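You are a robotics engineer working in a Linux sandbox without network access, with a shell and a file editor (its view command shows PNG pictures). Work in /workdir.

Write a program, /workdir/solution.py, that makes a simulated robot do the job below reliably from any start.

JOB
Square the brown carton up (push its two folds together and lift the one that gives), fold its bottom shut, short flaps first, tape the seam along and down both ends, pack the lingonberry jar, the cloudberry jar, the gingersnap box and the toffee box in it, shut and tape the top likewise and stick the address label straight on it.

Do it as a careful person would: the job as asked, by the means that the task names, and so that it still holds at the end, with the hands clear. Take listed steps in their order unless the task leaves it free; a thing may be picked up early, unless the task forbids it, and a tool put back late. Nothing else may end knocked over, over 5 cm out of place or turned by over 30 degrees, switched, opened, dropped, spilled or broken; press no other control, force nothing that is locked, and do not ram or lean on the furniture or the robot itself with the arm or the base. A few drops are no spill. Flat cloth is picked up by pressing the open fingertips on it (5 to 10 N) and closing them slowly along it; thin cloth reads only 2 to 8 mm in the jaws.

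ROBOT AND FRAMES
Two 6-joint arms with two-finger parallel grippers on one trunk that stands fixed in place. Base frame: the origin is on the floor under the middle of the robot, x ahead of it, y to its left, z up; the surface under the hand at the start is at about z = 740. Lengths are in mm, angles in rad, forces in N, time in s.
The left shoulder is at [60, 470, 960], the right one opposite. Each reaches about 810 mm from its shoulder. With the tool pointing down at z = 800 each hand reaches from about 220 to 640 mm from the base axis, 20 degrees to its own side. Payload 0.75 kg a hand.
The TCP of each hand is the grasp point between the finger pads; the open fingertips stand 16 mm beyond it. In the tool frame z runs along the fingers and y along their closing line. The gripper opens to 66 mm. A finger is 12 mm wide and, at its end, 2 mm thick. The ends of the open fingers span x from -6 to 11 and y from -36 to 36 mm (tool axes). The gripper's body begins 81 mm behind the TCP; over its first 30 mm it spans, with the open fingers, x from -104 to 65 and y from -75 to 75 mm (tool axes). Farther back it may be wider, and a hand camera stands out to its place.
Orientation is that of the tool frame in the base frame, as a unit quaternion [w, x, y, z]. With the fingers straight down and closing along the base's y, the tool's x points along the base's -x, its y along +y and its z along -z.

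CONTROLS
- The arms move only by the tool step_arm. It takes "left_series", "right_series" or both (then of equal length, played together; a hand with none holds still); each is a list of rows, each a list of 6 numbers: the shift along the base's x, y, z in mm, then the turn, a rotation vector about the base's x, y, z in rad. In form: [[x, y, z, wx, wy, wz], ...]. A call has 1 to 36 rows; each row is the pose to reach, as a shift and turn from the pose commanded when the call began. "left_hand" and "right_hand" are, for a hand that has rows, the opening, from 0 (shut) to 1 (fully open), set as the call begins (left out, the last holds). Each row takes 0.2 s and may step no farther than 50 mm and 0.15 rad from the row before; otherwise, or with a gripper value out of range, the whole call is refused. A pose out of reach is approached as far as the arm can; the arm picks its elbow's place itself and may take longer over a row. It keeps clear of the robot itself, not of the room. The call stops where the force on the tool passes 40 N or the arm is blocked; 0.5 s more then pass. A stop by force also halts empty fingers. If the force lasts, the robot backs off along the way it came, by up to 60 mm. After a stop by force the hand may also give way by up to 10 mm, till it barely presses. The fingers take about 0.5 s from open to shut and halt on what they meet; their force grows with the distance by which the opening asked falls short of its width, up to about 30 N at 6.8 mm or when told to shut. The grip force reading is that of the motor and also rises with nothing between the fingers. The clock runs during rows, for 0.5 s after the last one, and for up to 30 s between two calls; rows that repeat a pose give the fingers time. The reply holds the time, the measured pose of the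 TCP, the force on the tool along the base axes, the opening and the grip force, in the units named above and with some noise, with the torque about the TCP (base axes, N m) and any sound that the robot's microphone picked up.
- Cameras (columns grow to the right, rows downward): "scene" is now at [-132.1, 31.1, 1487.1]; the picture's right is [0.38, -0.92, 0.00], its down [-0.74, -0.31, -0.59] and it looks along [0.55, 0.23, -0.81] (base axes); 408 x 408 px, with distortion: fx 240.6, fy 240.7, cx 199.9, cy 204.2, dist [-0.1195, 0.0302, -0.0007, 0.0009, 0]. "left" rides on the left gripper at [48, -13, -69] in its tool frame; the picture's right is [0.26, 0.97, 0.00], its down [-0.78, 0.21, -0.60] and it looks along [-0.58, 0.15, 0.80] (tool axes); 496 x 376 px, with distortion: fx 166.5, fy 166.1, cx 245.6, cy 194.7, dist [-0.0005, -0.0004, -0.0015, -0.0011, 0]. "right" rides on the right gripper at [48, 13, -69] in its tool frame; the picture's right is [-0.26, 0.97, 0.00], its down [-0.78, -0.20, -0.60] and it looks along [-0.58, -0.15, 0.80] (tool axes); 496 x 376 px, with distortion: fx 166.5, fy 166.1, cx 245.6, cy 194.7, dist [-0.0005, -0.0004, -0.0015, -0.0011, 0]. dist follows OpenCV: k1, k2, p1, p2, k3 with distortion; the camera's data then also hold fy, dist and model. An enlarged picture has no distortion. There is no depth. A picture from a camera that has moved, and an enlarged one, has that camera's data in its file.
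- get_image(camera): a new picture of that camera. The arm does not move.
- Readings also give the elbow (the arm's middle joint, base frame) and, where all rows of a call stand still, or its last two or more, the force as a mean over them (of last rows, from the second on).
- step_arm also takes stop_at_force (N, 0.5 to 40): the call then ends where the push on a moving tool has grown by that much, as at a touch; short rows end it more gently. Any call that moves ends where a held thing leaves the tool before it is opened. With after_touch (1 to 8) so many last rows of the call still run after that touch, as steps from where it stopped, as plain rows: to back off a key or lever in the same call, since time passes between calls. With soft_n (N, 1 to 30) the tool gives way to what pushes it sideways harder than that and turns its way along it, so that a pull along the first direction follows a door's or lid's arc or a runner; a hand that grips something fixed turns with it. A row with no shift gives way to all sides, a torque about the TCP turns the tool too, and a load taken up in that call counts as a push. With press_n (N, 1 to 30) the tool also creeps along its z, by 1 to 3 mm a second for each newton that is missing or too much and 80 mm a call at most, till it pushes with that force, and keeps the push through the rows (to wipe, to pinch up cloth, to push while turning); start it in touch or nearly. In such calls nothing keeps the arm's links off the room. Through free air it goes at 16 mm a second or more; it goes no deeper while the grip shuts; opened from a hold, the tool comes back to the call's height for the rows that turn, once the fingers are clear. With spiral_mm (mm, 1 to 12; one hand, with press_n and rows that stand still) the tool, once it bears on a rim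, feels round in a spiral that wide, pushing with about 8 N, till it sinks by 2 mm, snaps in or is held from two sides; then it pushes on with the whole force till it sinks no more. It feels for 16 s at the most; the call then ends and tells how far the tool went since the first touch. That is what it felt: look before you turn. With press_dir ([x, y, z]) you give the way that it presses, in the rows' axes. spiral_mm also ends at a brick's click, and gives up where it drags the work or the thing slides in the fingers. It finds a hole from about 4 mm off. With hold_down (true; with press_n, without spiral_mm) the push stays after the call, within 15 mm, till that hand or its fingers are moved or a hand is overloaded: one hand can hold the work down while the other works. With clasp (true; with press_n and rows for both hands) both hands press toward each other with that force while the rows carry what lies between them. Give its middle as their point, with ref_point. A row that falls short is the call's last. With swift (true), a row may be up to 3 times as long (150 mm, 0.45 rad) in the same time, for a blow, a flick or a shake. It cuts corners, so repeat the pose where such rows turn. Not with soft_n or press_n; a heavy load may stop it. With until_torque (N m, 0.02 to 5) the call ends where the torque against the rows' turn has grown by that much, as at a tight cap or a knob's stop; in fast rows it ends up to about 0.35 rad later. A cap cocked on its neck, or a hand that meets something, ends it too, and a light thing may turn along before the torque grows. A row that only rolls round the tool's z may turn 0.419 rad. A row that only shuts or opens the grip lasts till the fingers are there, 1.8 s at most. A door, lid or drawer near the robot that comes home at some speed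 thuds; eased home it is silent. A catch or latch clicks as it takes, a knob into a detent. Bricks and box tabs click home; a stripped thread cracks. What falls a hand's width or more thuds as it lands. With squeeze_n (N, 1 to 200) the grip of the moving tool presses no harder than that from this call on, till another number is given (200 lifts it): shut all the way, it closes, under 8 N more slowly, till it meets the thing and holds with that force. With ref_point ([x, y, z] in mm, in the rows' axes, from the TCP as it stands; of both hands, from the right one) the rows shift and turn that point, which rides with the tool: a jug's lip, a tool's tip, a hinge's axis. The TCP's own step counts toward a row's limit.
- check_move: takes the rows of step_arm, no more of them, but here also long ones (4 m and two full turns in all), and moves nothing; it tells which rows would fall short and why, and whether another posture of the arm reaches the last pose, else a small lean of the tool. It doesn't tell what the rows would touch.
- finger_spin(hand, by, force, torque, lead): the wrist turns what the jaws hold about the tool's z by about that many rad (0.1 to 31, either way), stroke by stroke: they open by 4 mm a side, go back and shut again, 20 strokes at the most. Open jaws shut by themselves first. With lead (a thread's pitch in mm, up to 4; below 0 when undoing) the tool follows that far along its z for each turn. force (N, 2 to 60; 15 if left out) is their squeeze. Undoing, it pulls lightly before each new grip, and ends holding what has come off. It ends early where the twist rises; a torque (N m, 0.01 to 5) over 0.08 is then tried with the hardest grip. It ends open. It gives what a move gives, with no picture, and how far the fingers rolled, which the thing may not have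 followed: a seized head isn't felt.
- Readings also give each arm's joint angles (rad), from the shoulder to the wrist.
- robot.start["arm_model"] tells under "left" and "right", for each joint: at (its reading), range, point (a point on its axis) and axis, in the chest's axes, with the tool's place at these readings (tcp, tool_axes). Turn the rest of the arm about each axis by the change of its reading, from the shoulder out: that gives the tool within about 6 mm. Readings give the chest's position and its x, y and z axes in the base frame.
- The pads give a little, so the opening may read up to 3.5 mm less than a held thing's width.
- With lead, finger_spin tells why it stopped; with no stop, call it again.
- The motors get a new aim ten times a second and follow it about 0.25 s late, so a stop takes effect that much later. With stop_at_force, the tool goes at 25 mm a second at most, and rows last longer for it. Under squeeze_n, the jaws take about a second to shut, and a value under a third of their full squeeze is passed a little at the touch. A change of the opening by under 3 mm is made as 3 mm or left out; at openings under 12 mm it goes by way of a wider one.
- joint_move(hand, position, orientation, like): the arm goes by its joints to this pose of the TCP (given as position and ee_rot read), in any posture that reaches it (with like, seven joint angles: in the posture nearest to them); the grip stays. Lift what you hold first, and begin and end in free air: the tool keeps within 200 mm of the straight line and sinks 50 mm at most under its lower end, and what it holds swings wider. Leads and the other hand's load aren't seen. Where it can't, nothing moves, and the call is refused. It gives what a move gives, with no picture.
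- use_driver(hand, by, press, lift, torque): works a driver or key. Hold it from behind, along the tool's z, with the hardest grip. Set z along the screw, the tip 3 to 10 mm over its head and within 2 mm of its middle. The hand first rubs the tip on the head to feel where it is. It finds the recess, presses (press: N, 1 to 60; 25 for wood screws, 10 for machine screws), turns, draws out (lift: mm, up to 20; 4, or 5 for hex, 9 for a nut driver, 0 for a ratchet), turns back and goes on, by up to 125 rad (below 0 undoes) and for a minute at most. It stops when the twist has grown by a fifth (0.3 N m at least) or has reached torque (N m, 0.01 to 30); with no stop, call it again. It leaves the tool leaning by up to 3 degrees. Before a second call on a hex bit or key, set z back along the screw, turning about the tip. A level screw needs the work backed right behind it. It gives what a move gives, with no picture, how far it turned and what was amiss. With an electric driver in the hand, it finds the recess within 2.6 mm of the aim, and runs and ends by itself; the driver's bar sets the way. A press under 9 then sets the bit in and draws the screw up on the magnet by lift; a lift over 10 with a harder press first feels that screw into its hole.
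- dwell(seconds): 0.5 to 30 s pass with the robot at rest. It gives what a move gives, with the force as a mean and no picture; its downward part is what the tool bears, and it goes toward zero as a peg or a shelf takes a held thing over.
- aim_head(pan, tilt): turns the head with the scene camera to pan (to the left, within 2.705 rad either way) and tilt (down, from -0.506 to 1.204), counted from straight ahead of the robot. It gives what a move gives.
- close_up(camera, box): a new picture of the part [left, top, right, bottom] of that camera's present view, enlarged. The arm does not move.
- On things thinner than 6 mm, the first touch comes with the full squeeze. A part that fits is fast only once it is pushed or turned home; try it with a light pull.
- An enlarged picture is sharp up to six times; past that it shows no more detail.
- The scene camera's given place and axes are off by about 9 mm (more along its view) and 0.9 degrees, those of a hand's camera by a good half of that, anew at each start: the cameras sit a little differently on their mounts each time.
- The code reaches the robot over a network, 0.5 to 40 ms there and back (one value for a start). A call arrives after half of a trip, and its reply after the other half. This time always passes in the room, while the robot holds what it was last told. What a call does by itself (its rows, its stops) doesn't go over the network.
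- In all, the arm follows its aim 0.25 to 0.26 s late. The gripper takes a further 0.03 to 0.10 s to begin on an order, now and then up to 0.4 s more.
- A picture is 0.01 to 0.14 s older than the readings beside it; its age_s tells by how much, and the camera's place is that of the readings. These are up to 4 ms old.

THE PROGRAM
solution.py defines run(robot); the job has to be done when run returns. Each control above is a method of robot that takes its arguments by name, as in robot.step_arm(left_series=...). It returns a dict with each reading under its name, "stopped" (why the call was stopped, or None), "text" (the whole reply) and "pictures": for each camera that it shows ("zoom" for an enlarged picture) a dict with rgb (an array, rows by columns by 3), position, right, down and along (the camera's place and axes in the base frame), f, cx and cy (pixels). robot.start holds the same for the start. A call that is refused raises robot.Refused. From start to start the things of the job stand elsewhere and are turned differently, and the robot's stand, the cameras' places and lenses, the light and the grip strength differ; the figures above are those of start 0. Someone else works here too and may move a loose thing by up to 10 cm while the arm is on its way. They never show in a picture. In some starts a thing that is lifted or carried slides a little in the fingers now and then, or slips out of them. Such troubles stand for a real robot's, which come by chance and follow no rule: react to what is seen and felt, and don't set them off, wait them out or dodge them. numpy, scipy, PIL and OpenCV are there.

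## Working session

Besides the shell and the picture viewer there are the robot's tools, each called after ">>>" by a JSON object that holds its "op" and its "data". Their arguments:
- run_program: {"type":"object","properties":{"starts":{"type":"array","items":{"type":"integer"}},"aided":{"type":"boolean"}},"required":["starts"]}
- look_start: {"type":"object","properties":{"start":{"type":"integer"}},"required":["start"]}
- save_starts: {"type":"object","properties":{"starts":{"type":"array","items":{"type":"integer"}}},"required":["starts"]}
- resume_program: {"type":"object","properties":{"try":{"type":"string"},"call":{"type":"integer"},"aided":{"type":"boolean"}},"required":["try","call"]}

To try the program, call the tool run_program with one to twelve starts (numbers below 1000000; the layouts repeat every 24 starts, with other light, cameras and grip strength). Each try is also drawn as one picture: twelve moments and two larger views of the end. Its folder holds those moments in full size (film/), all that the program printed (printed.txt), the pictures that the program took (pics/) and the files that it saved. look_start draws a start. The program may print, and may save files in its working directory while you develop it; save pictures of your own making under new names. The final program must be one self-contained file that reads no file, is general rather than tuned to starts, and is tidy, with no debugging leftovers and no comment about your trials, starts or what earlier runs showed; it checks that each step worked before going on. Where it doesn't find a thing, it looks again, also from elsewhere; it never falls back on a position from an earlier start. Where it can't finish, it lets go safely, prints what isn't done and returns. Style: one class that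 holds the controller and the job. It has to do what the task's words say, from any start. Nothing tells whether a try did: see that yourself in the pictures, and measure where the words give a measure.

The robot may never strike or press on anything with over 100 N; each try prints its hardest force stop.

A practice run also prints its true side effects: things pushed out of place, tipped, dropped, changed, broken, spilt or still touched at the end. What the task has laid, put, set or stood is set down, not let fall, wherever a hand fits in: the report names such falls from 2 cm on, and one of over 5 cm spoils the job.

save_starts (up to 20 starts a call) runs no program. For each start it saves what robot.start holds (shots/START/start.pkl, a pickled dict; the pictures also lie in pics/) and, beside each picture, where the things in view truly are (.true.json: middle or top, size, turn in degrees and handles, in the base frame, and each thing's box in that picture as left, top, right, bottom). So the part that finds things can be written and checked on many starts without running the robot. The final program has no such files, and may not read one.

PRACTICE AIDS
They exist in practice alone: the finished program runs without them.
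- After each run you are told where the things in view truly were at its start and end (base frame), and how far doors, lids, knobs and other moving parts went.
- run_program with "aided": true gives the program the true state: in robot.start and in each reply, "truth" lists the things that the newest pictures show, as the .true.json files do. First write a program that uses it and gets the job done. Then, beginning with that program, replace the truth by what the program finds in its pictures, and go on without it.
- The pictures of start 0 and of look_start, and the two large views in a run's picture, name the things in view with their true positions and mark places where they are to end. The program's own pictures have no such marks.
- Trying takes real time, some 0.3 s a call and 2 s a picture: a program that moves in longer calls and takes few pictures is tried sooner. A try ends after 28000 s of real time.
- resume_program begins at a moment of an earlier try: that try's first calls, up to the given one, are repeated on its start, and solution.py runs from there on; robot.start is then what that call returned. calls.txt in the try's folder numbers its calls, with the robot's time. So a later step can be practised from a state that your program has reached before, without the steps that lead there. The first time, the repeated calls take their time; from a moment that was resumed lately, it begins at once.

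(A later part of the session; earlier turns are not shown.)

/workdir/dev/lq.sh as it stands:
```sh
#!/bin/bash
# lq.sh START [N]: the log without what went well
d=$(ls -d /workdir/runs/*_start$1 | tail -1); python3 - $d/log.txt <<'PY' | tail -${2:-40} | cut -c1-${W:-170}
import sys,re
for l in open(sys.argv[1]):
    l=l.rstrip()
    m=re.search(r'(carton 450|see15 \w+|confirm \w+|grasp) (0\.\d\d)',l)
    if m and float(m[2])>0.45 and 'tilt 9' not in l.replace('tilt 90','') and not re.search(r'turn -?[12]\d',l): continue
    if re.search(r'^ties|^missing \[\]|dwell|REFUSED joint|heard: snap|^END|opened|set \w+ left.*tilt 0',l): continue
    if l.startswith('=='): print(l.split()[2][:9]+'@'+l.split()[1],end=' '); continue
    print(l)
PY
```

```bash
cd /workdir/dev; for s in 155 165 146 160; do echo "#### $s"; W=190 ./lq.sh $s 60; echo; done
```

```text
#### 155
drag@42 drag@55 square_up@68    pick square the carton up -2 {'left': (-25, 66, 0), 'right': (-25, 62, 38)}
stand_up@108    pick turn the carton -7 {'left': (60, 20, -20), 'right': (60, 0, 0)}
stand_up@117    pick carry the carton 7 6
127 245s carton 450 0.45 [ 351. -166.] -96 lean 88 [-8.  4.  9.  4.] | err [12. 31.] -15 tilt 90 lean 74 [ 0. -1.  0.  0.]
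129 245s carton 800 0.45 [ 350. -166.] -95 lean 88 [-9.  4.  8.  4.] | err [12. 30.] -14 tilt 90 lean 74 [ 0. -1.  0.  0.]
131 245s carton 1300 0.46 [ 351. -166.] -96 lean 88 [-10.   4.   9.   4.] | err [12. 31.] -15 tilt 90 lean 74 [ 0. -1.  0.  0.]
stand_up@131 143 276s carton 450 0.45 [ 340. -166.] -95 lean 89 [-10.   2.  19.   4.] | err [ 8. 30.] -12 tilt 90 lean 75 [ 0. -1.  1.  0.]
145 276s carton 800 0.42 [ 346. -168.] -99 lean 92 [-8.  3.  9.  3.] | err [10. 35.] -16 tilt 90 lean 75 [ 0. -1.  1.  0.]
147 276s carton 1300 0.44 [ 350. -166.] -102 lean 97 [-8.  1. 13.  5.] | err [ 9. 39.] -20 tilt 90 lean 75 [ 0. -1.  1.  0.]
stand_up@147 fold_shor@159 169 336s carton 450 0.43 [ 348. -128.] -47 lean 82 [-3. 91. 11. 91.] | err [ 0. 13.] 6 tilt 90 lean 87 [ 0. 92. -0. 91.]
171 336s carton 800 0.51 [ 343. -132.] -51 lean 86 [-3. 93.  3. 91.] | err [1. 7.] 2 tilt 90 lean 87 [ 0. 92. -0. 91.]
fold_long@171 tape@186 187    see15 gun 0.24 [ 390. -442.] [-86.  13.   0.] 8 tilt 0
189    see150 gun 0.81 [ 475. -452.] [0. 3. 0.] 0 tilt 0
   pick take the tape gun 8 (12, 6)
192    confirm gun 0.44 [ 475. -453.] [-0.  2.  0.] 0 tilt 0
196    confirm gun 0.37 [ 475. -453.] [-0.  2.  0.] 0 tilt 0
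   way right 3.2s [-25  23 111  62  84 133] [-42  13 100 106  30 100] [-12  -8 122 -72 -54 126] [ -6  28 128 -47 -72  83]
  >> 208 right hand out of reach, approached as far as the arm can: row 8 (row 8: the arm can't take that pose from this posture; short by 8.0 mm and 0.105 rad)
258   grasp 0.36 turn -11 err [ -6. -23.  40.] w 22.7
258   grasp 0.36 turn -11 err [ -5. -23.  40.] w 22.7
   pick put the tape gun back 8
275   tape [22. 21. 25.]
roll_over@275 stand_up@303 stand_up@315 splay@327 pack@335 pack@353 pack@371 388    set toffee right [52. 21. 25.] -90 tilt 0
pack@391 pack@409 STOP 418 stopped in row 4 (left hand): the held thing left the tool; the commanded pose is now the
Mishap: the gingersnap box has slipped out.
433    see15 ginger 0.44 [220. 193.] [13.  3. -5.] 0 tilt 90
pack@435 436    see15 ginger 0.43 [220. 194.] [13.  3. -5.] 1 tilt 90
438    confirm ginger 0.31 [209. 195.] [ 2.  4. -5.] 2 tilt 90
442    confirm ginger 0.30 [208. 196.] [ 1.  6. -5.] 2 tilt 90
Mishap: the hand has come down on the gingersnap box.
456    see15 ginger 0.44 [220. 193.] [14.  4. -5.] 1 tilt 90
pack@458 459    see15 ginger 0.43 [220. 193.] [14.  4. -5.] 0 tilt 90
Mishap: there is no room to take the gingersnap box.
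471    see15 ginger 0.43 [220. 193.] [14.  4. -5.] 0 tilt 90
pack@473 474    see15 ginger 0.43 [220. 193.] [14.  4. -5.] 0 tilt 90
Mishap: there is no room to take the gingersnap box.
486    see15 ginger 0.43 [220. 193.] [14.  4. -5.] 0 tilt 90
pack@488 489    see15 ginger 0.43 [220. 193.] [14.  4. -5.] 0 tilt 90
Mishap: there is no room to take the gingersnap box.
EXC KeyError('mishaps') [('run', 2752), ('run', 2770), ('run', 2060), ('do_job', 2046), ('let_everything_go', 2728)]

#### 165
486    see220 gun 0.18 [899. 120.]
488    see220 gun 0.19 [860. 598.]
pack@493 pack@510 525    set ginger right [-58.  19.  27.] -89 tilt 0
527   packed ginger 0.43
pack@528 pack@545 562    set cloudb right [-9. 35. 37.] -53 tilt 0
pack@565 pack@582 599    set lingon right [ -1. -32.  36.] -89 tilt 0
fold_shor@602 fold_long@612 tape@626 627    see15 gun 0.04 [ 471. -520.]
629    see150 gun 0.10 [ 633. -614.]
631    see600 gun 0.36 [ 636. -173.]
633    see220 gun 0.16 [ 927. -723.] [ 285. -544.    2.] 59 tilt 176
635    see220 gun 0.22 [ 871. -864.]
637    see220 gun 0.25 [ 680. -320.] [  38. -140.    2.] 10 tilt 176
639    see220 gun 0.35 [ 633. -174.]
642    see220 gun 0.27 [609.  -7.]
644    see220 gun 0.16 [908. 130.]
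646    see220 gun 0.19 [862. 598.]
Mishap: the gun is not to be seen.
657    see15 gun 0.04 [ 472. -540.]
659    see150 gun 0.10 [ 633. -614.]
661    see600 gun 0.36 [ 636. -173.]
663    see220 gun 0.16 [ 927. -723.] [ 285. -544.    2.] 59 tilt 176
665    see220 gun 0.22 [ 872. -863.]
667    see220 gun 0.25 [ 680. -319.] [  38. -140.    2.] 10 tilt 176
669    see220 gun 0.35 [ 633. -175.]
672    see220 gun 0.28 [608.  -6.]
674    see220 gun 0.16 [899. 118.]
676    see220 gun 0.19 [863. 600.]
tape@678 679    see15 gun 0.04 [ 473. -539.]
681    see150 gun 0.10 [ 633. -614.]
683    see600 gun 0.36 [ 636. -172.]
685    see220 gun 0.16 [ 923. -718.] [ 280. -539.    2.] 61 tilt 176
687    see220 gun 0.22 [ 874. -863.]
689    see220 gun 0.24 [ 681. -320.] [  38. -141.    2.] 10 tilt 176
691    see220 gun 0.34 [ 633. -174.]
694    see220 gun 0.28 [609.  -7.]
696    see220 gun 0.18 [901. 115.]
698    see220 gun 0.19 [869. 603.]
Mishap: the gun is not to be seen.
709    see15 gun 0.04 [ 472. -540.]
711    see150 gun 0.10 [ 633. -614.]
713    see600 gun 0.36 [ 636. -172.]
715    see220 gun 0.16 [ 815. -643.] [ 172. -463.    2.] 81 tilt 176
717    see220 gun 0.22 [ 871. -863.]
719    see220 gun 0.26 [ 681. -319.] [  39. -140.    2.] 10 tilt 176
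721    see220 gun 0.34 [ 633. -174.]
724    see220 gun 0.28 [608.  -6.]
726    see220 gun 0.16 [908. 128.]
728    see220 gun 0.19 [861. 600.]
tape@730 731    see15 gun 0.04 [ 471. -518.]
733    see150 gun 0.10 [ 631. -614.]
735    see600 gun 0.36 [ 636. -173.]
737    see220 gun 0.16 [ 947. -793.] [ 305. -614.    2.] -49 tilt 176
739    see220 gun 0.21 [ 877. -864.]
741    see220 gun 0.25 [ 680. -320.] [  38. -141.    2.] 10 tilt 176
743    see220 gun 0.35 [ 633. -174.]
746    see220 gun 0.27 [607.  -5.]
748    see220 gun 0.17 [899. 115.]
750    see220 gun 0.19 [861. 601.]
Mishap: the gun is not to be seen.
EXC KeyError('mishaps') [('run', 2752), ('run', 2770), ('run', 2060), ('do_job', 2046), ('let_everything_go', 2728)]

#### 146
drag@42 square_up@55    pick square the carton up 4 {'left': (25, 66, 38), 'right': (25, 62, 0)}
stand_up@92    pick carry the carton 8 1
fold_shor@106 fold_long@116 tape@131 135    confirm gun 0.42 [ 418. -446.] [-1. -0.  0.] 1 tilt 0
137    confirm gun 0.33 [ 413. -447.] [-6. -1.  0.] 1 tilt 0
   way right 6.5s [-26  20 116  53  91 127] [-45  17  99  93  45 101] [-48  23 102  45 -10  93] [ -6  31 120 -51 -70  87]
196   grasp 0.34 turn -17 err [ -5. -22.  44.] w 22.8
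196   grasp 0.34 turn -17 err [ -5. -22.  44.] w 22.8
201   grasp 0.56 turn -13 err [ 4. -1. -4.] w 21.8
roll_over@213    pick clasp the carton 9 {'left': (0, 56), 'right': (90, 33)}
stand_up@242    pick carry the carton 2 2
stand_up@254 splay@264 pack@272 pack@289 305    set toffee right [ 55. -16.  25.] 89 tilt 0
308   packed toffee 0.48
pack@309 pack@325 342    set ginger right [-57.   6.  27.] -91 tilt 0
344   packed ginger 0.45
pack@345 pack@360 378    set cloudb right [-1. 27. 37.] 205 tilt 0
pack@381 pack@398 415    set lingon right [ -2. -56.  36.] -42 tilt 0
417   packed lingon 0.41
fold_shor@418 fold_long@428 tape@442 446    confirm gun 0.43 [ 410. -442.] [-1.  0.  0.] 1 tilt 0
448    confirm gun 0.33 [ 411. -443.] [-1. -0.  0.] 1 tilt 0
468   grasp 0.42 turn -2 err [-3. -1. -0.] w 21.8
  >> 506 right hand out of reach, approached as far as the arm can: row 1 (row 1: the arm would meet the robot's body; short by 4.0 mm and 0.017 rad)
512   grasp 0.31 turn -10 err [ -0. -23.  27.] w 22.8
512   grasp 0.31 turn -10 err [  0. -23.  27.] w 22.8
  >> 518 right hand out of reach, approached as far as the arm can: row 3 (row 3: the arm can't take that pose from this posture; short by 4.0 mm and 0.017 rad)
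  >> 523 right hand out of reach, approached as far as the arm can: row 2 (row 2: joint 4 at its end (1 is at the shoulder); short by 22.0 mm and 0.105 rad)
527   grasp 0.56 turn -14 err [ 4. -1. -3.] w 21.8
537 1048s carton 800 0.49 [ 348. -148.] -51 lean 92 [ 19.  88.  62. -26.] | err [0. 1.] -0 tilt 90 lean 92 [90. 90. 90. 90.]
fold_shor@537 STOP 541 stopped in row 19 (right hand): the force on the tool passed its limit at 50 N (the readin
STOP 543 stopped in row 3 (right hand): the force on the tool passed its limit at 49 N (the reading
STOP 544 stopped in row 4 (right hand): the force on the tool passed its limit at 52 N (the reading
Mishap: the left or the right hand is held up.
fold_shor@555 STOP 559 stopped in row 19 (right hand): the force on the tool passed its limit at 47 N (the readin
STOP 561 stopped in row 3 (right hand): the force on the tool passed its limit at 50 N (the reading
STOP 562 stopped in row 3 (right hand): the force on the tool passed its limit at 52 N (the reading
Mishap: the left or the right hand is held up.
fold_shor@573 STOP 577 stopped in row 19 (right hand): the force on the tool passed its limit at 52 N (the readin
STOP 579 stopped in row 3 (right hand): the force on the tool passed its limit at 48 N (the reading
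STOP 580 stopped in row 3 (right hand): the force on the tool passed its limit at 50 N (the reading
Mishap: the left or the right hand is held up.
fold_shor@591 STOP 595 stopped in row 19 (right hand): the force on the tool passed its limit at 50 N (the readin
STOP 597 stopped in row 4 (right hand): the force on the tool passed its limit at 50 N (the reading
STOP 598 stopped in row 4 (right hand): the force on the tool passed its limit at 49 N (the reading
Mishap: the left or the right hand is held up.
fold_shor@609 STOP 613 stopped in row 19 (right hand): the force on the tool passed its limit at 49 N (the readin
STOP 615 stopped in row 4 (right hand): the force on the tool passed its limit at 50 N (the reading
STOP 616 stopped in row 4 (right hand): the force on the tool passed its limit at 49 N (the reading
Mishap: the left or the right hand is held up.
EXC KeyError('mishaps') [('run', 2752), ('run', 2770), ('run', 2060), ('do_job', 2046), ('let_everything_go', 2728)]

#### 160
drag@42    pick drag the carton 2 {'left': (-80, 45, 50), 'right': (160, 70, 50)}
square_up@56    pick square the carton up 5 {'left': (-25, 66, 20), 'right': (-25, 55, 0)}
stand_up@92    pick turn the carton 7 {'left': (42, -20, -20), 'right': (60, 20, -20)}
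stand_up@101 stand_up@112 fold_shor@122 fold_long@132    pick fold a long flap 9 ('left', 1, 0, 50)
tape@147 153    confirm gun 0.38 [ 365. -680.] [-7.  2.  0.] 0 tilt 0
   way right 3.7s [-54  39  82  30 119 118] [-61   9 106  52 116  54] [-35 -13  90  71  47 152] [-16  -1 107 -83 -63 128] [-11  27 117 -63 -71  87]
214   grasp 0.42 turn -14 err [ -9. -15.  39.] w 22.4
   way right 4.5s [ 102    7  107   79  -62 -129] [ 33  -3  47  91  83 -15] [-58  35  89  39 111 118]
roll_over@232 stand_up@261    pick carry the carton 8 6
stand_up@272 splay@282    pick bend the long flaps out 2 {'left': (1, 0, 50), 'right': (-1, 25, 50)}
pack@290 296    confirm cloudb 0.38 [322.   5.] [-1.  2.  0.]  tilt 0
pack@309 pack@328 345    set toffee right [ 61. -13.  25.] 88 tilt 0
pack@349 pack@364 381    set ginger right [-58.  14.  27.] -89 tilt 0
pack@384 pack@399 416    set lingon right [-2. 37. 37.] 20 tilt 0
pack@419 pack@436 452    set cloudb right [  0. -27.  36.] 31 tilt 0
fold_shor@455 fold_long@465 tape@480 486    confirm gun 0.39 [ 363. -677.] [-6.  3.  0.] 0 tilt 0
547   grasp 0.36 turn -20 err [-10. -30.  66.] w 23.4
547   grasp 0.36 turn -22 err [  4. -30.  77.] w 23.4
label@564 578   feeder 0.00
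616   label 0.99 [ -6. -37. 106.] -11 (array([ -5., -36., 105.]), -101, 0)
The carton is packed, taped and labelled.
```

```bash
cd /workdir/dev; cat c7_fit.py c8_look.py
```

```text
def changed(carton, floor=None, **parts):
    """The carton at another place, with another lean or with other flap angles."""
    floor, new = floor or carton['floor'], {**carton, **parts}
    place = (*floor[0][:2], yaw_of(floor))
    remade = lying_carton(*place, new['lean']) if new['top'] is None else standing_carton(*place, new['top'], lean=new['lean'])
    return {**new, 'floor': remade['floor'], 'frame': remade['frame']}


def carton_edges(carton, like=None, only=None):
    """Points on the carton's edges, or on those of one upper flap. Which folds show is judged by the carton `like`."""
    like, edges = like or carton, []
    for (side, part), (middle, axes, (x, _, z)) in carton_panels(carton).items():
        k, way = SIDES.index(side), 1 if part == 'upper' else -1
        if only not in (None, (side, part)) or (part == 'lower' and like['lower'][k] > 80):
            continue
        if part == 'wall':
            own = [polyline((x + 2.5, -0.5, -z), (x + 2.5, -0.5, z), step=7.3)]
            own += [polyline((-x, -0.5, w * (z + 1.5)), (x, -0.5, w * (z + 1.5)), step=8.3)
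                    for w, end in ((1, 'upper'), (-1, 'lower')) if abs(like[end][k]) > 20]
        elif part == 'upper' and min(like['upper']) > 75:
            continue
        else:
            own = [polyline((-x, 0, way * z), (x, 0, way * z), step=7.3)] + [polyline((u, 0, -z), (u, 0, z), step=10.3) for u in (-x, x)]
        edges.append(moved((middle + CARD / 2 * UP, axes), np.concatenate(own)))
    return np.concatenate(edges or [np.zeros((0, 6))])


def sheets(carton):
    """The carton's panels, thinned so that they don't hide their own edges."""
    return [(middle, axes, vec(half[0] - 1, 0.6, half[2] - 1.5)) for middle, axes, half in carton_boxes(carton)]


class Fit:
    def screens(self, *without):
        """What may hide something from the head: the robot and the things on the table."""
        arms = [(m, r, half + 6) for h in HANDS for m, r, half in self.arm_boxes(h, self.joints(h))]
        return (arms + [block((-300, -900, 0), (186, 900, 790))]
                + [b for name in (*ITEMS, 'gun', 'label') if name not in without for b in self.world.get(name, ())])

    def polish(self, sights, edges_at, spread, stiffness=0.5):
        """Vary some numbers from zero by about their spread, till the edges that they give fit each (view, which
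        edges it shows) best: the score and the numbers."""
        edges = [edges_at(values) for values in np.vstack([0 * spread, np.diag(spread)])]
        random, mean, scatter = np.random.default_rng(0), 0 * spread, np.eye(len(spread))
        parts = []
        for view, shown in sights:
            pixels = np.array([project(view, e[shown, :3]) for e in edges])
            du, dv = (project(view, edges[0][shown, :3] + edges[0][shown, 3:]) - pixels[0]).T
            parts.append((view, pixels[0], pixels[1:] - pixels[0], np.column_stack([du * du - dv * dv, 2 * du * dv]) / (du * du + dv * dv + 1e-9)[:, None]))
        for blur in (2.7, 2.0, 1.4, 1.4, 1.0, 1.0, 0.7):
            tries = random.multivariate_normal(mean, scatter, 500)
            fits = np.hstack([(cv2.remap(self.layer(view, 'edges', blur), (pixels + np.tensordot(tries, slopes, 1)).astype(np.float32), None,
                                         cv2.INTER_LINEAR) * ways).sum(axis=2).clip(-0.2, 1) for view, pixels, slopes, ways in parts])
            best = np.argsort(stiffness * (tries**2).sum(axis=1) - fits.sum(axis=1))[:50]
            mean, scatter = tries[best].mean(axis=0), 1.5 * np.cov(tries[best].T)
        return fits[best].mean(), mean * spread

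    def flap_angle(self, view, carton, k, screens):
        """The angle of an upper flap; the farther it is from the carton's, the plainer it has to show."""
        def fit(angle):
            bent = {**carton, 'upper': np.where(np.arange(4) == k, angle, carton['upper'])}
            edges = carton_edges(bent, {**carton, 'upper': np.zeros(4)}, (SIDES[k], 'upper'))
            edges = edges[~hidden(view['position'], edges[:, :3], screens + sheets(bent))]
            gain = len(edges) and len(edges) * (self.likeness(view, (edges, {}), np.zeros((1, 3)), np.eye(3)[None], 5)[0] - 0.25)
            return gain - min(abs(angle - carton['upper'][k]) / 8, 7)
        return max(np.arange(-84, 110, 2.0), key=fit)

    def fit_carton(self, view, carton, reach, swing, flaps, screens):
        """Bring a guess of the carton, and of the upper flaps named, to agree with a view: the score and the carton."""
        def shown(edges):
            return ~hidden(view['position'], edges[:, :3], screens + sheets(carton))

        def varied(values):
            return changed(carton, within(carton['floor'], (vec(*values[:2], 0), rz(values[2]))),
                           lean=carton['lean'] + values[3], upper=carton['upper'] + values[4:])

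        edges = carton_edges(carton)
        marks = moved(relative(carton['floor'], (np.zeros(3), np.eye(3))), edges[shown(edges)]), {}
        carton = changed(carton, self.align([(view, marks)], carton['floor'], reach, swing)[1])
        for size in (1.0, 0.6):
            score, values = self.polish([(view, shown(carton_edges(carton)))], lambda v: carton_edges(varied(v), carton),
                                        size * vec(6, 4, 2, 4, 4, 4, 4, 4))
            carton = varied(values)
            for k in flaps if size == 1 else ():
                carton['upper'][k] = self.flap_angle(view, carton, k, screens)
        return score, carton

def sample(view, image, points):
    """What an image that belongs to a view holds at these points."""
    return cv2.remap(image, project(view, points[:, :3])[None].astype(np.float32), None, cv2.INTER_LINEAR)[0]


def leaning(carton):
    """What may have become of a carton that was to be squared up."""
    return [changed(carton, lean=lean) for lean in (2, 20, 35, 50, 65, 88)]


def open_flaps(carton):
    """The upper flaps whose angles can be seen."""
    if carton['top'] is None or min(carton['upper']) > 75:
        return ()
    return (0, 2) if carton['upper'][0] > 30 else (0, 2, 1, 3)


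class Checks:
    PINCH = GUN_PINCH[0], rx(90)        # the gun can slide and swivel in this plane between the jaws
    GUN_EDGES = np.concatenate([circle(40, 8.5, 24.5, 55, 60), circle(40, 8.5, 26, 37.5, 60), polyline((-153, -26, 15), (-153, -10, 15), step=2),
                                *[polyline((-45, y, 13), (-149, y, 13), step=9) for y in (-29, -7)]])

    # ------------------------------------------------------ looking and checking

    def look(self, point, width):
        return self.prepared(self.corrected('scene', self.zoom(point, width)))

    def look_by(self, hand):
        return self.prepared(self.corrected(hand, self.picture(hand)), hand if hand in self.wood else 'scene')

    def views_from_above(self, point):
        """Pictures from the hands: over a point, and then over the rest of the table."""
        spots = sorted(itertools.product((430,), range(-600, 601, 240)), key=lambda s: abs(s[1] - point[1]))
        for x, y in [(np.clip(point[0], 300, 560), point[1]), *spots]:
            hand = 'left' if y > 0 else 'right'
            with contextlib.suppress(Failed):
                pose = vec(x, y, TABLE + 260), tool(bearing(vec(x, y, 0) - shoulder_of(hand)), 80)
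                self.begin({hand: self.posture(hand, pose)}, 66)
                yield self.look_by(hand)

    def set_carton(self, carton):
        self.carton = carton
        self.world['carton'] = carton_boxes(carton)

    def set_grasp(self, grasp):
        self.grasp = grasp
        self.held['right'] = [] if grasp is None else placed(grasp, GUN)

    def see_carton(self, *others):
        """Find the carton, which is about as it is thought to be, or else as in one of the other guesses."""
        guesses, screens, best = [self.carton, *others], self.screens(), (0.35, None)
        for width, reach, swing in ((450, 40, 12), (800, 170, 40), (1300, 400, 90)):
            view, found = self.look(guesses[0]['frame'][0], width), []
            for guess in guesses:
                found.append(self.fit_carton(view, guess, reach, swing, open_flaps(guess), screens))
                if found[-1][0] > 0.5:
                    break
            score, carton = max(found, key=lambda f: f[0])
            moved_by = np.linalg.norm(carton['frame'][0] - guesses[0]['frame'][0])
            if width > 450 or moved_by > 70:
                score, carton = self.fit_carton(self.look(carton['frame'][0], 450), carton, 15, 5, open_flaps(carton), screens)
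            self.note_carton(width, score, carton, found)
            if gaps(carton['frame'][0][None, None], self.obstacles('carton', 'board', 'gun', *ITEMS))[0] > 45:
                best = max(best, (score - 0.06 * (moved_by > 200), carton), key=lambda f: f[0])
            if best[0] > 0.48:
                break
        if best[1] is None:
            raise Failed('the carton is not to be seen')
        self.set_carton(changed(best[1], lean=max(best[1]['lean'], 1.5)))

    def carton_fit(self, view, carton, reach, swing):
        """The score and floor frame of the carton, as far as the arms let it be seen; None if they hide it."""
        edges = carton_edges(carton)
        edges = edges[~hidden(view['position'], edges[:, :3], self.screens() + sheets(carton))]
        if len(edges) < 50:
            return None
        return self.align([(view, (moved(relative(carton['floor'], (np.zeros(3), np.eye(3))), edges), {}))], carton['floor'], reach, swing)

    def confirm_carton(self):
        """With the hands near the carton, check that it still is where it was seen."""
        view = self.look(self.carton['frame'][0], 520)
        found = self.carton_fit(view, self.carton, 6, 2)
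        self.note_confirm(view, found)
        if found and found[0] < 0.3 and self.carton_fit(view, self.carton, 110, 25)[0] > found[0] + 0.1:
            raise Failed('the carton has been moved')

    def has_opened(self):
        view = self.look(self.carton['frame'][0], 450)
        scores = [(self.carton_fit(view, changed(self.carton, lean=lean), (50, 15), 10) or (0,))[0] for lean in (30, 35, 40)]
        self.note_opened(view, scores)
        return max(scores) > 0.41

    def seek(self, view, name, frame, reach):
        """The score and frame of a thing near a frame; a jar isn't sought where the other one stands."""
        twin = self.things.get(ITEMS[5 - ITEMS.index(name)]) if 'jar' in name else None
        if twin:
            lid = project(view, moved(twin, circle(0, 0, 33, 25))[:, :3]).clip(-2000, 2000).astype(np.int32)
            view = {**view, 'layers': {}, **{k: cv2.fillConvexPoly(view[k].copy(), lid, (0, 0, 0)) for k in ('colours', 'edges')}}
        return self.align([(view, marks_of(name))], frame, reach, 0 if 'jar' in name else min(90, 6 + reach / 3))

    def see(self, name):
        """Look for a thing where it was, then farther round, and then with the hands."""
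        def views():
            for width, reach in ((260, 15), (600, 150), (1400, 600)):
                yield self.look(old[0], width + 2 * size), reach
            for view in self.views_from_above(old[0]):
                yield view, 220
            self.park(*HANDS)

        old = self.things.get(name) or (vec(450, 0, TABLE + THINGS[name][0]), rz(THINGS[name][1]))
        size = np.abs(marks_of(name)[0][:, :2]).max()
        for view, reach in views():
            middle = old[0] if reach != 220 else on_level(view, (view['cx'], view['cy']), old[0][2])[0]
            score, frame = self.seek(view, name, (middle, old[1]), reach)
            if name in ITEMS:
                level = TABLE + 8 * (gaps(vec(*frame[0][:2], TABLE + 4)[None, None], self.world['board'])[0] < 0)
                frame = on_level(view, project(view, frame[0]), level + SIZES[name][2] / 2)[0], frame[1]
            if reach > 15:
                score, frame = self.seek(view if reach == 220 else self.look(frame[0], 260 + 2 * size), name, frame, 12)
            self.note_thing(name, 'see%d' % reach, view, score, frame)
            if score > (0.38 if reach == 15 and np.linalg.norm(frame[0] - old[0]) < 8 else 0.45):
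                return self.set_thing(name, frame)
        raise Failed(f'the {name} is not to be seen')

    def confirm(self, name, hand=None, shift=0.0):
        """With a hand near a thing, check that it still is where it was seen; gives the small shift that is left."""
        old, score = self.things[name], 0.0
        if hand:
            view = self.look_by(hand)
            score, frame = self.seek(view, name, old, 10)
            self.note_thing(name, 'confirm', view, score, frame)
            if score > 0.4:
                return frame[0] - old[0]
        view = self.look(old[0], 400)
        there, elsewhere = (self.seek(view, name, old, reach)[0] for reach in (10, 120))
        if max(score, there) < 0.28 or elsewhere > max(0.4, there + 0.1):
            raise Failed(f'the {name} is no longer where it was seen')
        return shift

    def see_grasp(self, from_head=False):
        """See how the tape gun lies in the hand."""
        if self.width('right') < HANDLE - 8:
            raise Failed('the tape gun has slipped out')
        gun, back = within(self.pose('right'), self.grasp), relative(self.PINCH, (np.zeros(3), np.eye(3)))
        view, edges = self.look_by('right'), moved(back, self.GUN_EDGES)
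        points = moved(gun, self.GUN_EDGES)[:, :3]
        shown = (project(view, points).min(axis=1) > 5) & ((points - view['position']) @ view['along'] > 10)
        sights = [(view, (edges[shown], {}))] + ([(self.look(gun[0], 400), (edges, {}))] if from_head else [])
        for swing in (20, 50):
            score, frame = self.align(sights, within(gun, self.PINCH), (16, 10), swing)
            self.note_grasp(score, relative(self.pose('right'), within(frame, back)), view)
            if score > 0.38:
                return self.set_grasp(relative(self.pose('right'), within(frame, back)))
        return None

    def shows_tape(self, view, strip):
        """Whether the points of a strip, in the carton's floor frame, are yellower than the card on its two sides."""
        def hue(y):
            return sample(view, view['colours'], self.carton['floor'][0] + (np.array(strip) + vec(0, y, 0)) @ self.carton['floor'][1].T)[:, 2]

        gains = np.max([hue(-6), hue(6)], axis=0) - np.median([hue(-52), hue(52)])
        self.note_tape(view, gains)
        return gains.min() > 0.17

    def is_taped(self):
        """Whether the flaps are shut, and the tape lies along the seam and down both ends; the head can't see the right one."""
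        top, floor = self.carton['top'], self.carton['floor']
        if top is None or min(self.carton['upper']) < 75:
            return False
        view = self.look(self.carton['frame'][0], 380)
        left, right = ([(x, 0, top - z) for z in (12, 21, 30)] for x in (-END, END))
        if not (self.shows_tape(view, [(x, 0, top) for x in range(-90, 91, 20)]) and self.shows_tape(view, left)):
            return False
        ways = ((a, {'right': [within(floor, (vec(END + 130 * cos(a), 130 * sin(a), top + z), tool(a + 180, 62))) for z in (110, 100)]})
                for a in (-40, -25, -55, -10))
        self.begin(self.pick('look at the tape', ways, 66, carton_boxes(self.carton))[2], 66)
        view = self.look_by('right')
        self.park('right')
        return self.shows_tape(view, right) or self.tries['tape', top] > 1

    def is_packed(self, name, view):
        """Whether an item that was let go in the carton shows there, or else nowhere outside it."""
        score = self.seek(view, name, self.things[name], 30)[0]
        self.note_packed(name, score)
        if score < 0.35:
            with contextlib.suppress(Failed):
                self.see(name)
        return (np.abs(relative(self.carton['floor'], self.things[name])[0][:2]) < (100, 70)).all()

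    def feeder_is_bare(self):
        label = self.things['label']
        view = self.look(label[0], 300)
        white = sample(view, self.layer(view, 'white', 2), moved(label, rectangle(-34, -25, 34, 53, 0))).mean()
        self.note_feeder(view, white)
        return white < 0.45

    def find_label(self):
        view = self.look(self.carton['frame'][0], 380)
        marks = rectangle(-57, -38, 57, 38, 0, 8), {'white': rectangle(-53, -34, 53, 34, 0, 20)}
        score, frame = self.align([(view, marks)], within(self.carton['floor'], (vec(0, LABEL_PLACE, UPRIGHT), np.eye(3))), 45, 30)
        self.note_label(view, score, frame)
        return score > 0.45

    def take_stock(self):
        """After a mishap: see where everything is now, and plan anew round what has moved."""
        before = {**self.things, 'carton': self.carton['floor']}
        flat = self.carton['top'] is None and not self.taped
        self.see_carton(*(leaning(self.carton) if flat else [self.with_flaps(a, 0, 2) for a in (0, 48)] + [self.with_flaps(90, *range(4))]))
        for name in ('gun', 'label', *self.unpacked()):
            with contextlib.suppress(Failed):
                self.see(name)
        if self.carton['top'] not in self.taped and self.is_taped():
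            self.taped.add(self.carton['top'])
        for name, frame in {**self.things, 'carton': self.carton['floor']}.items():
            if np.linalg.norm(frame[0] - before[name][0]) > 15:
                self.places = {k: v for k, v in self.places.items() if k == 'gun' or (k != 'flat' and name == 'carton')}
```

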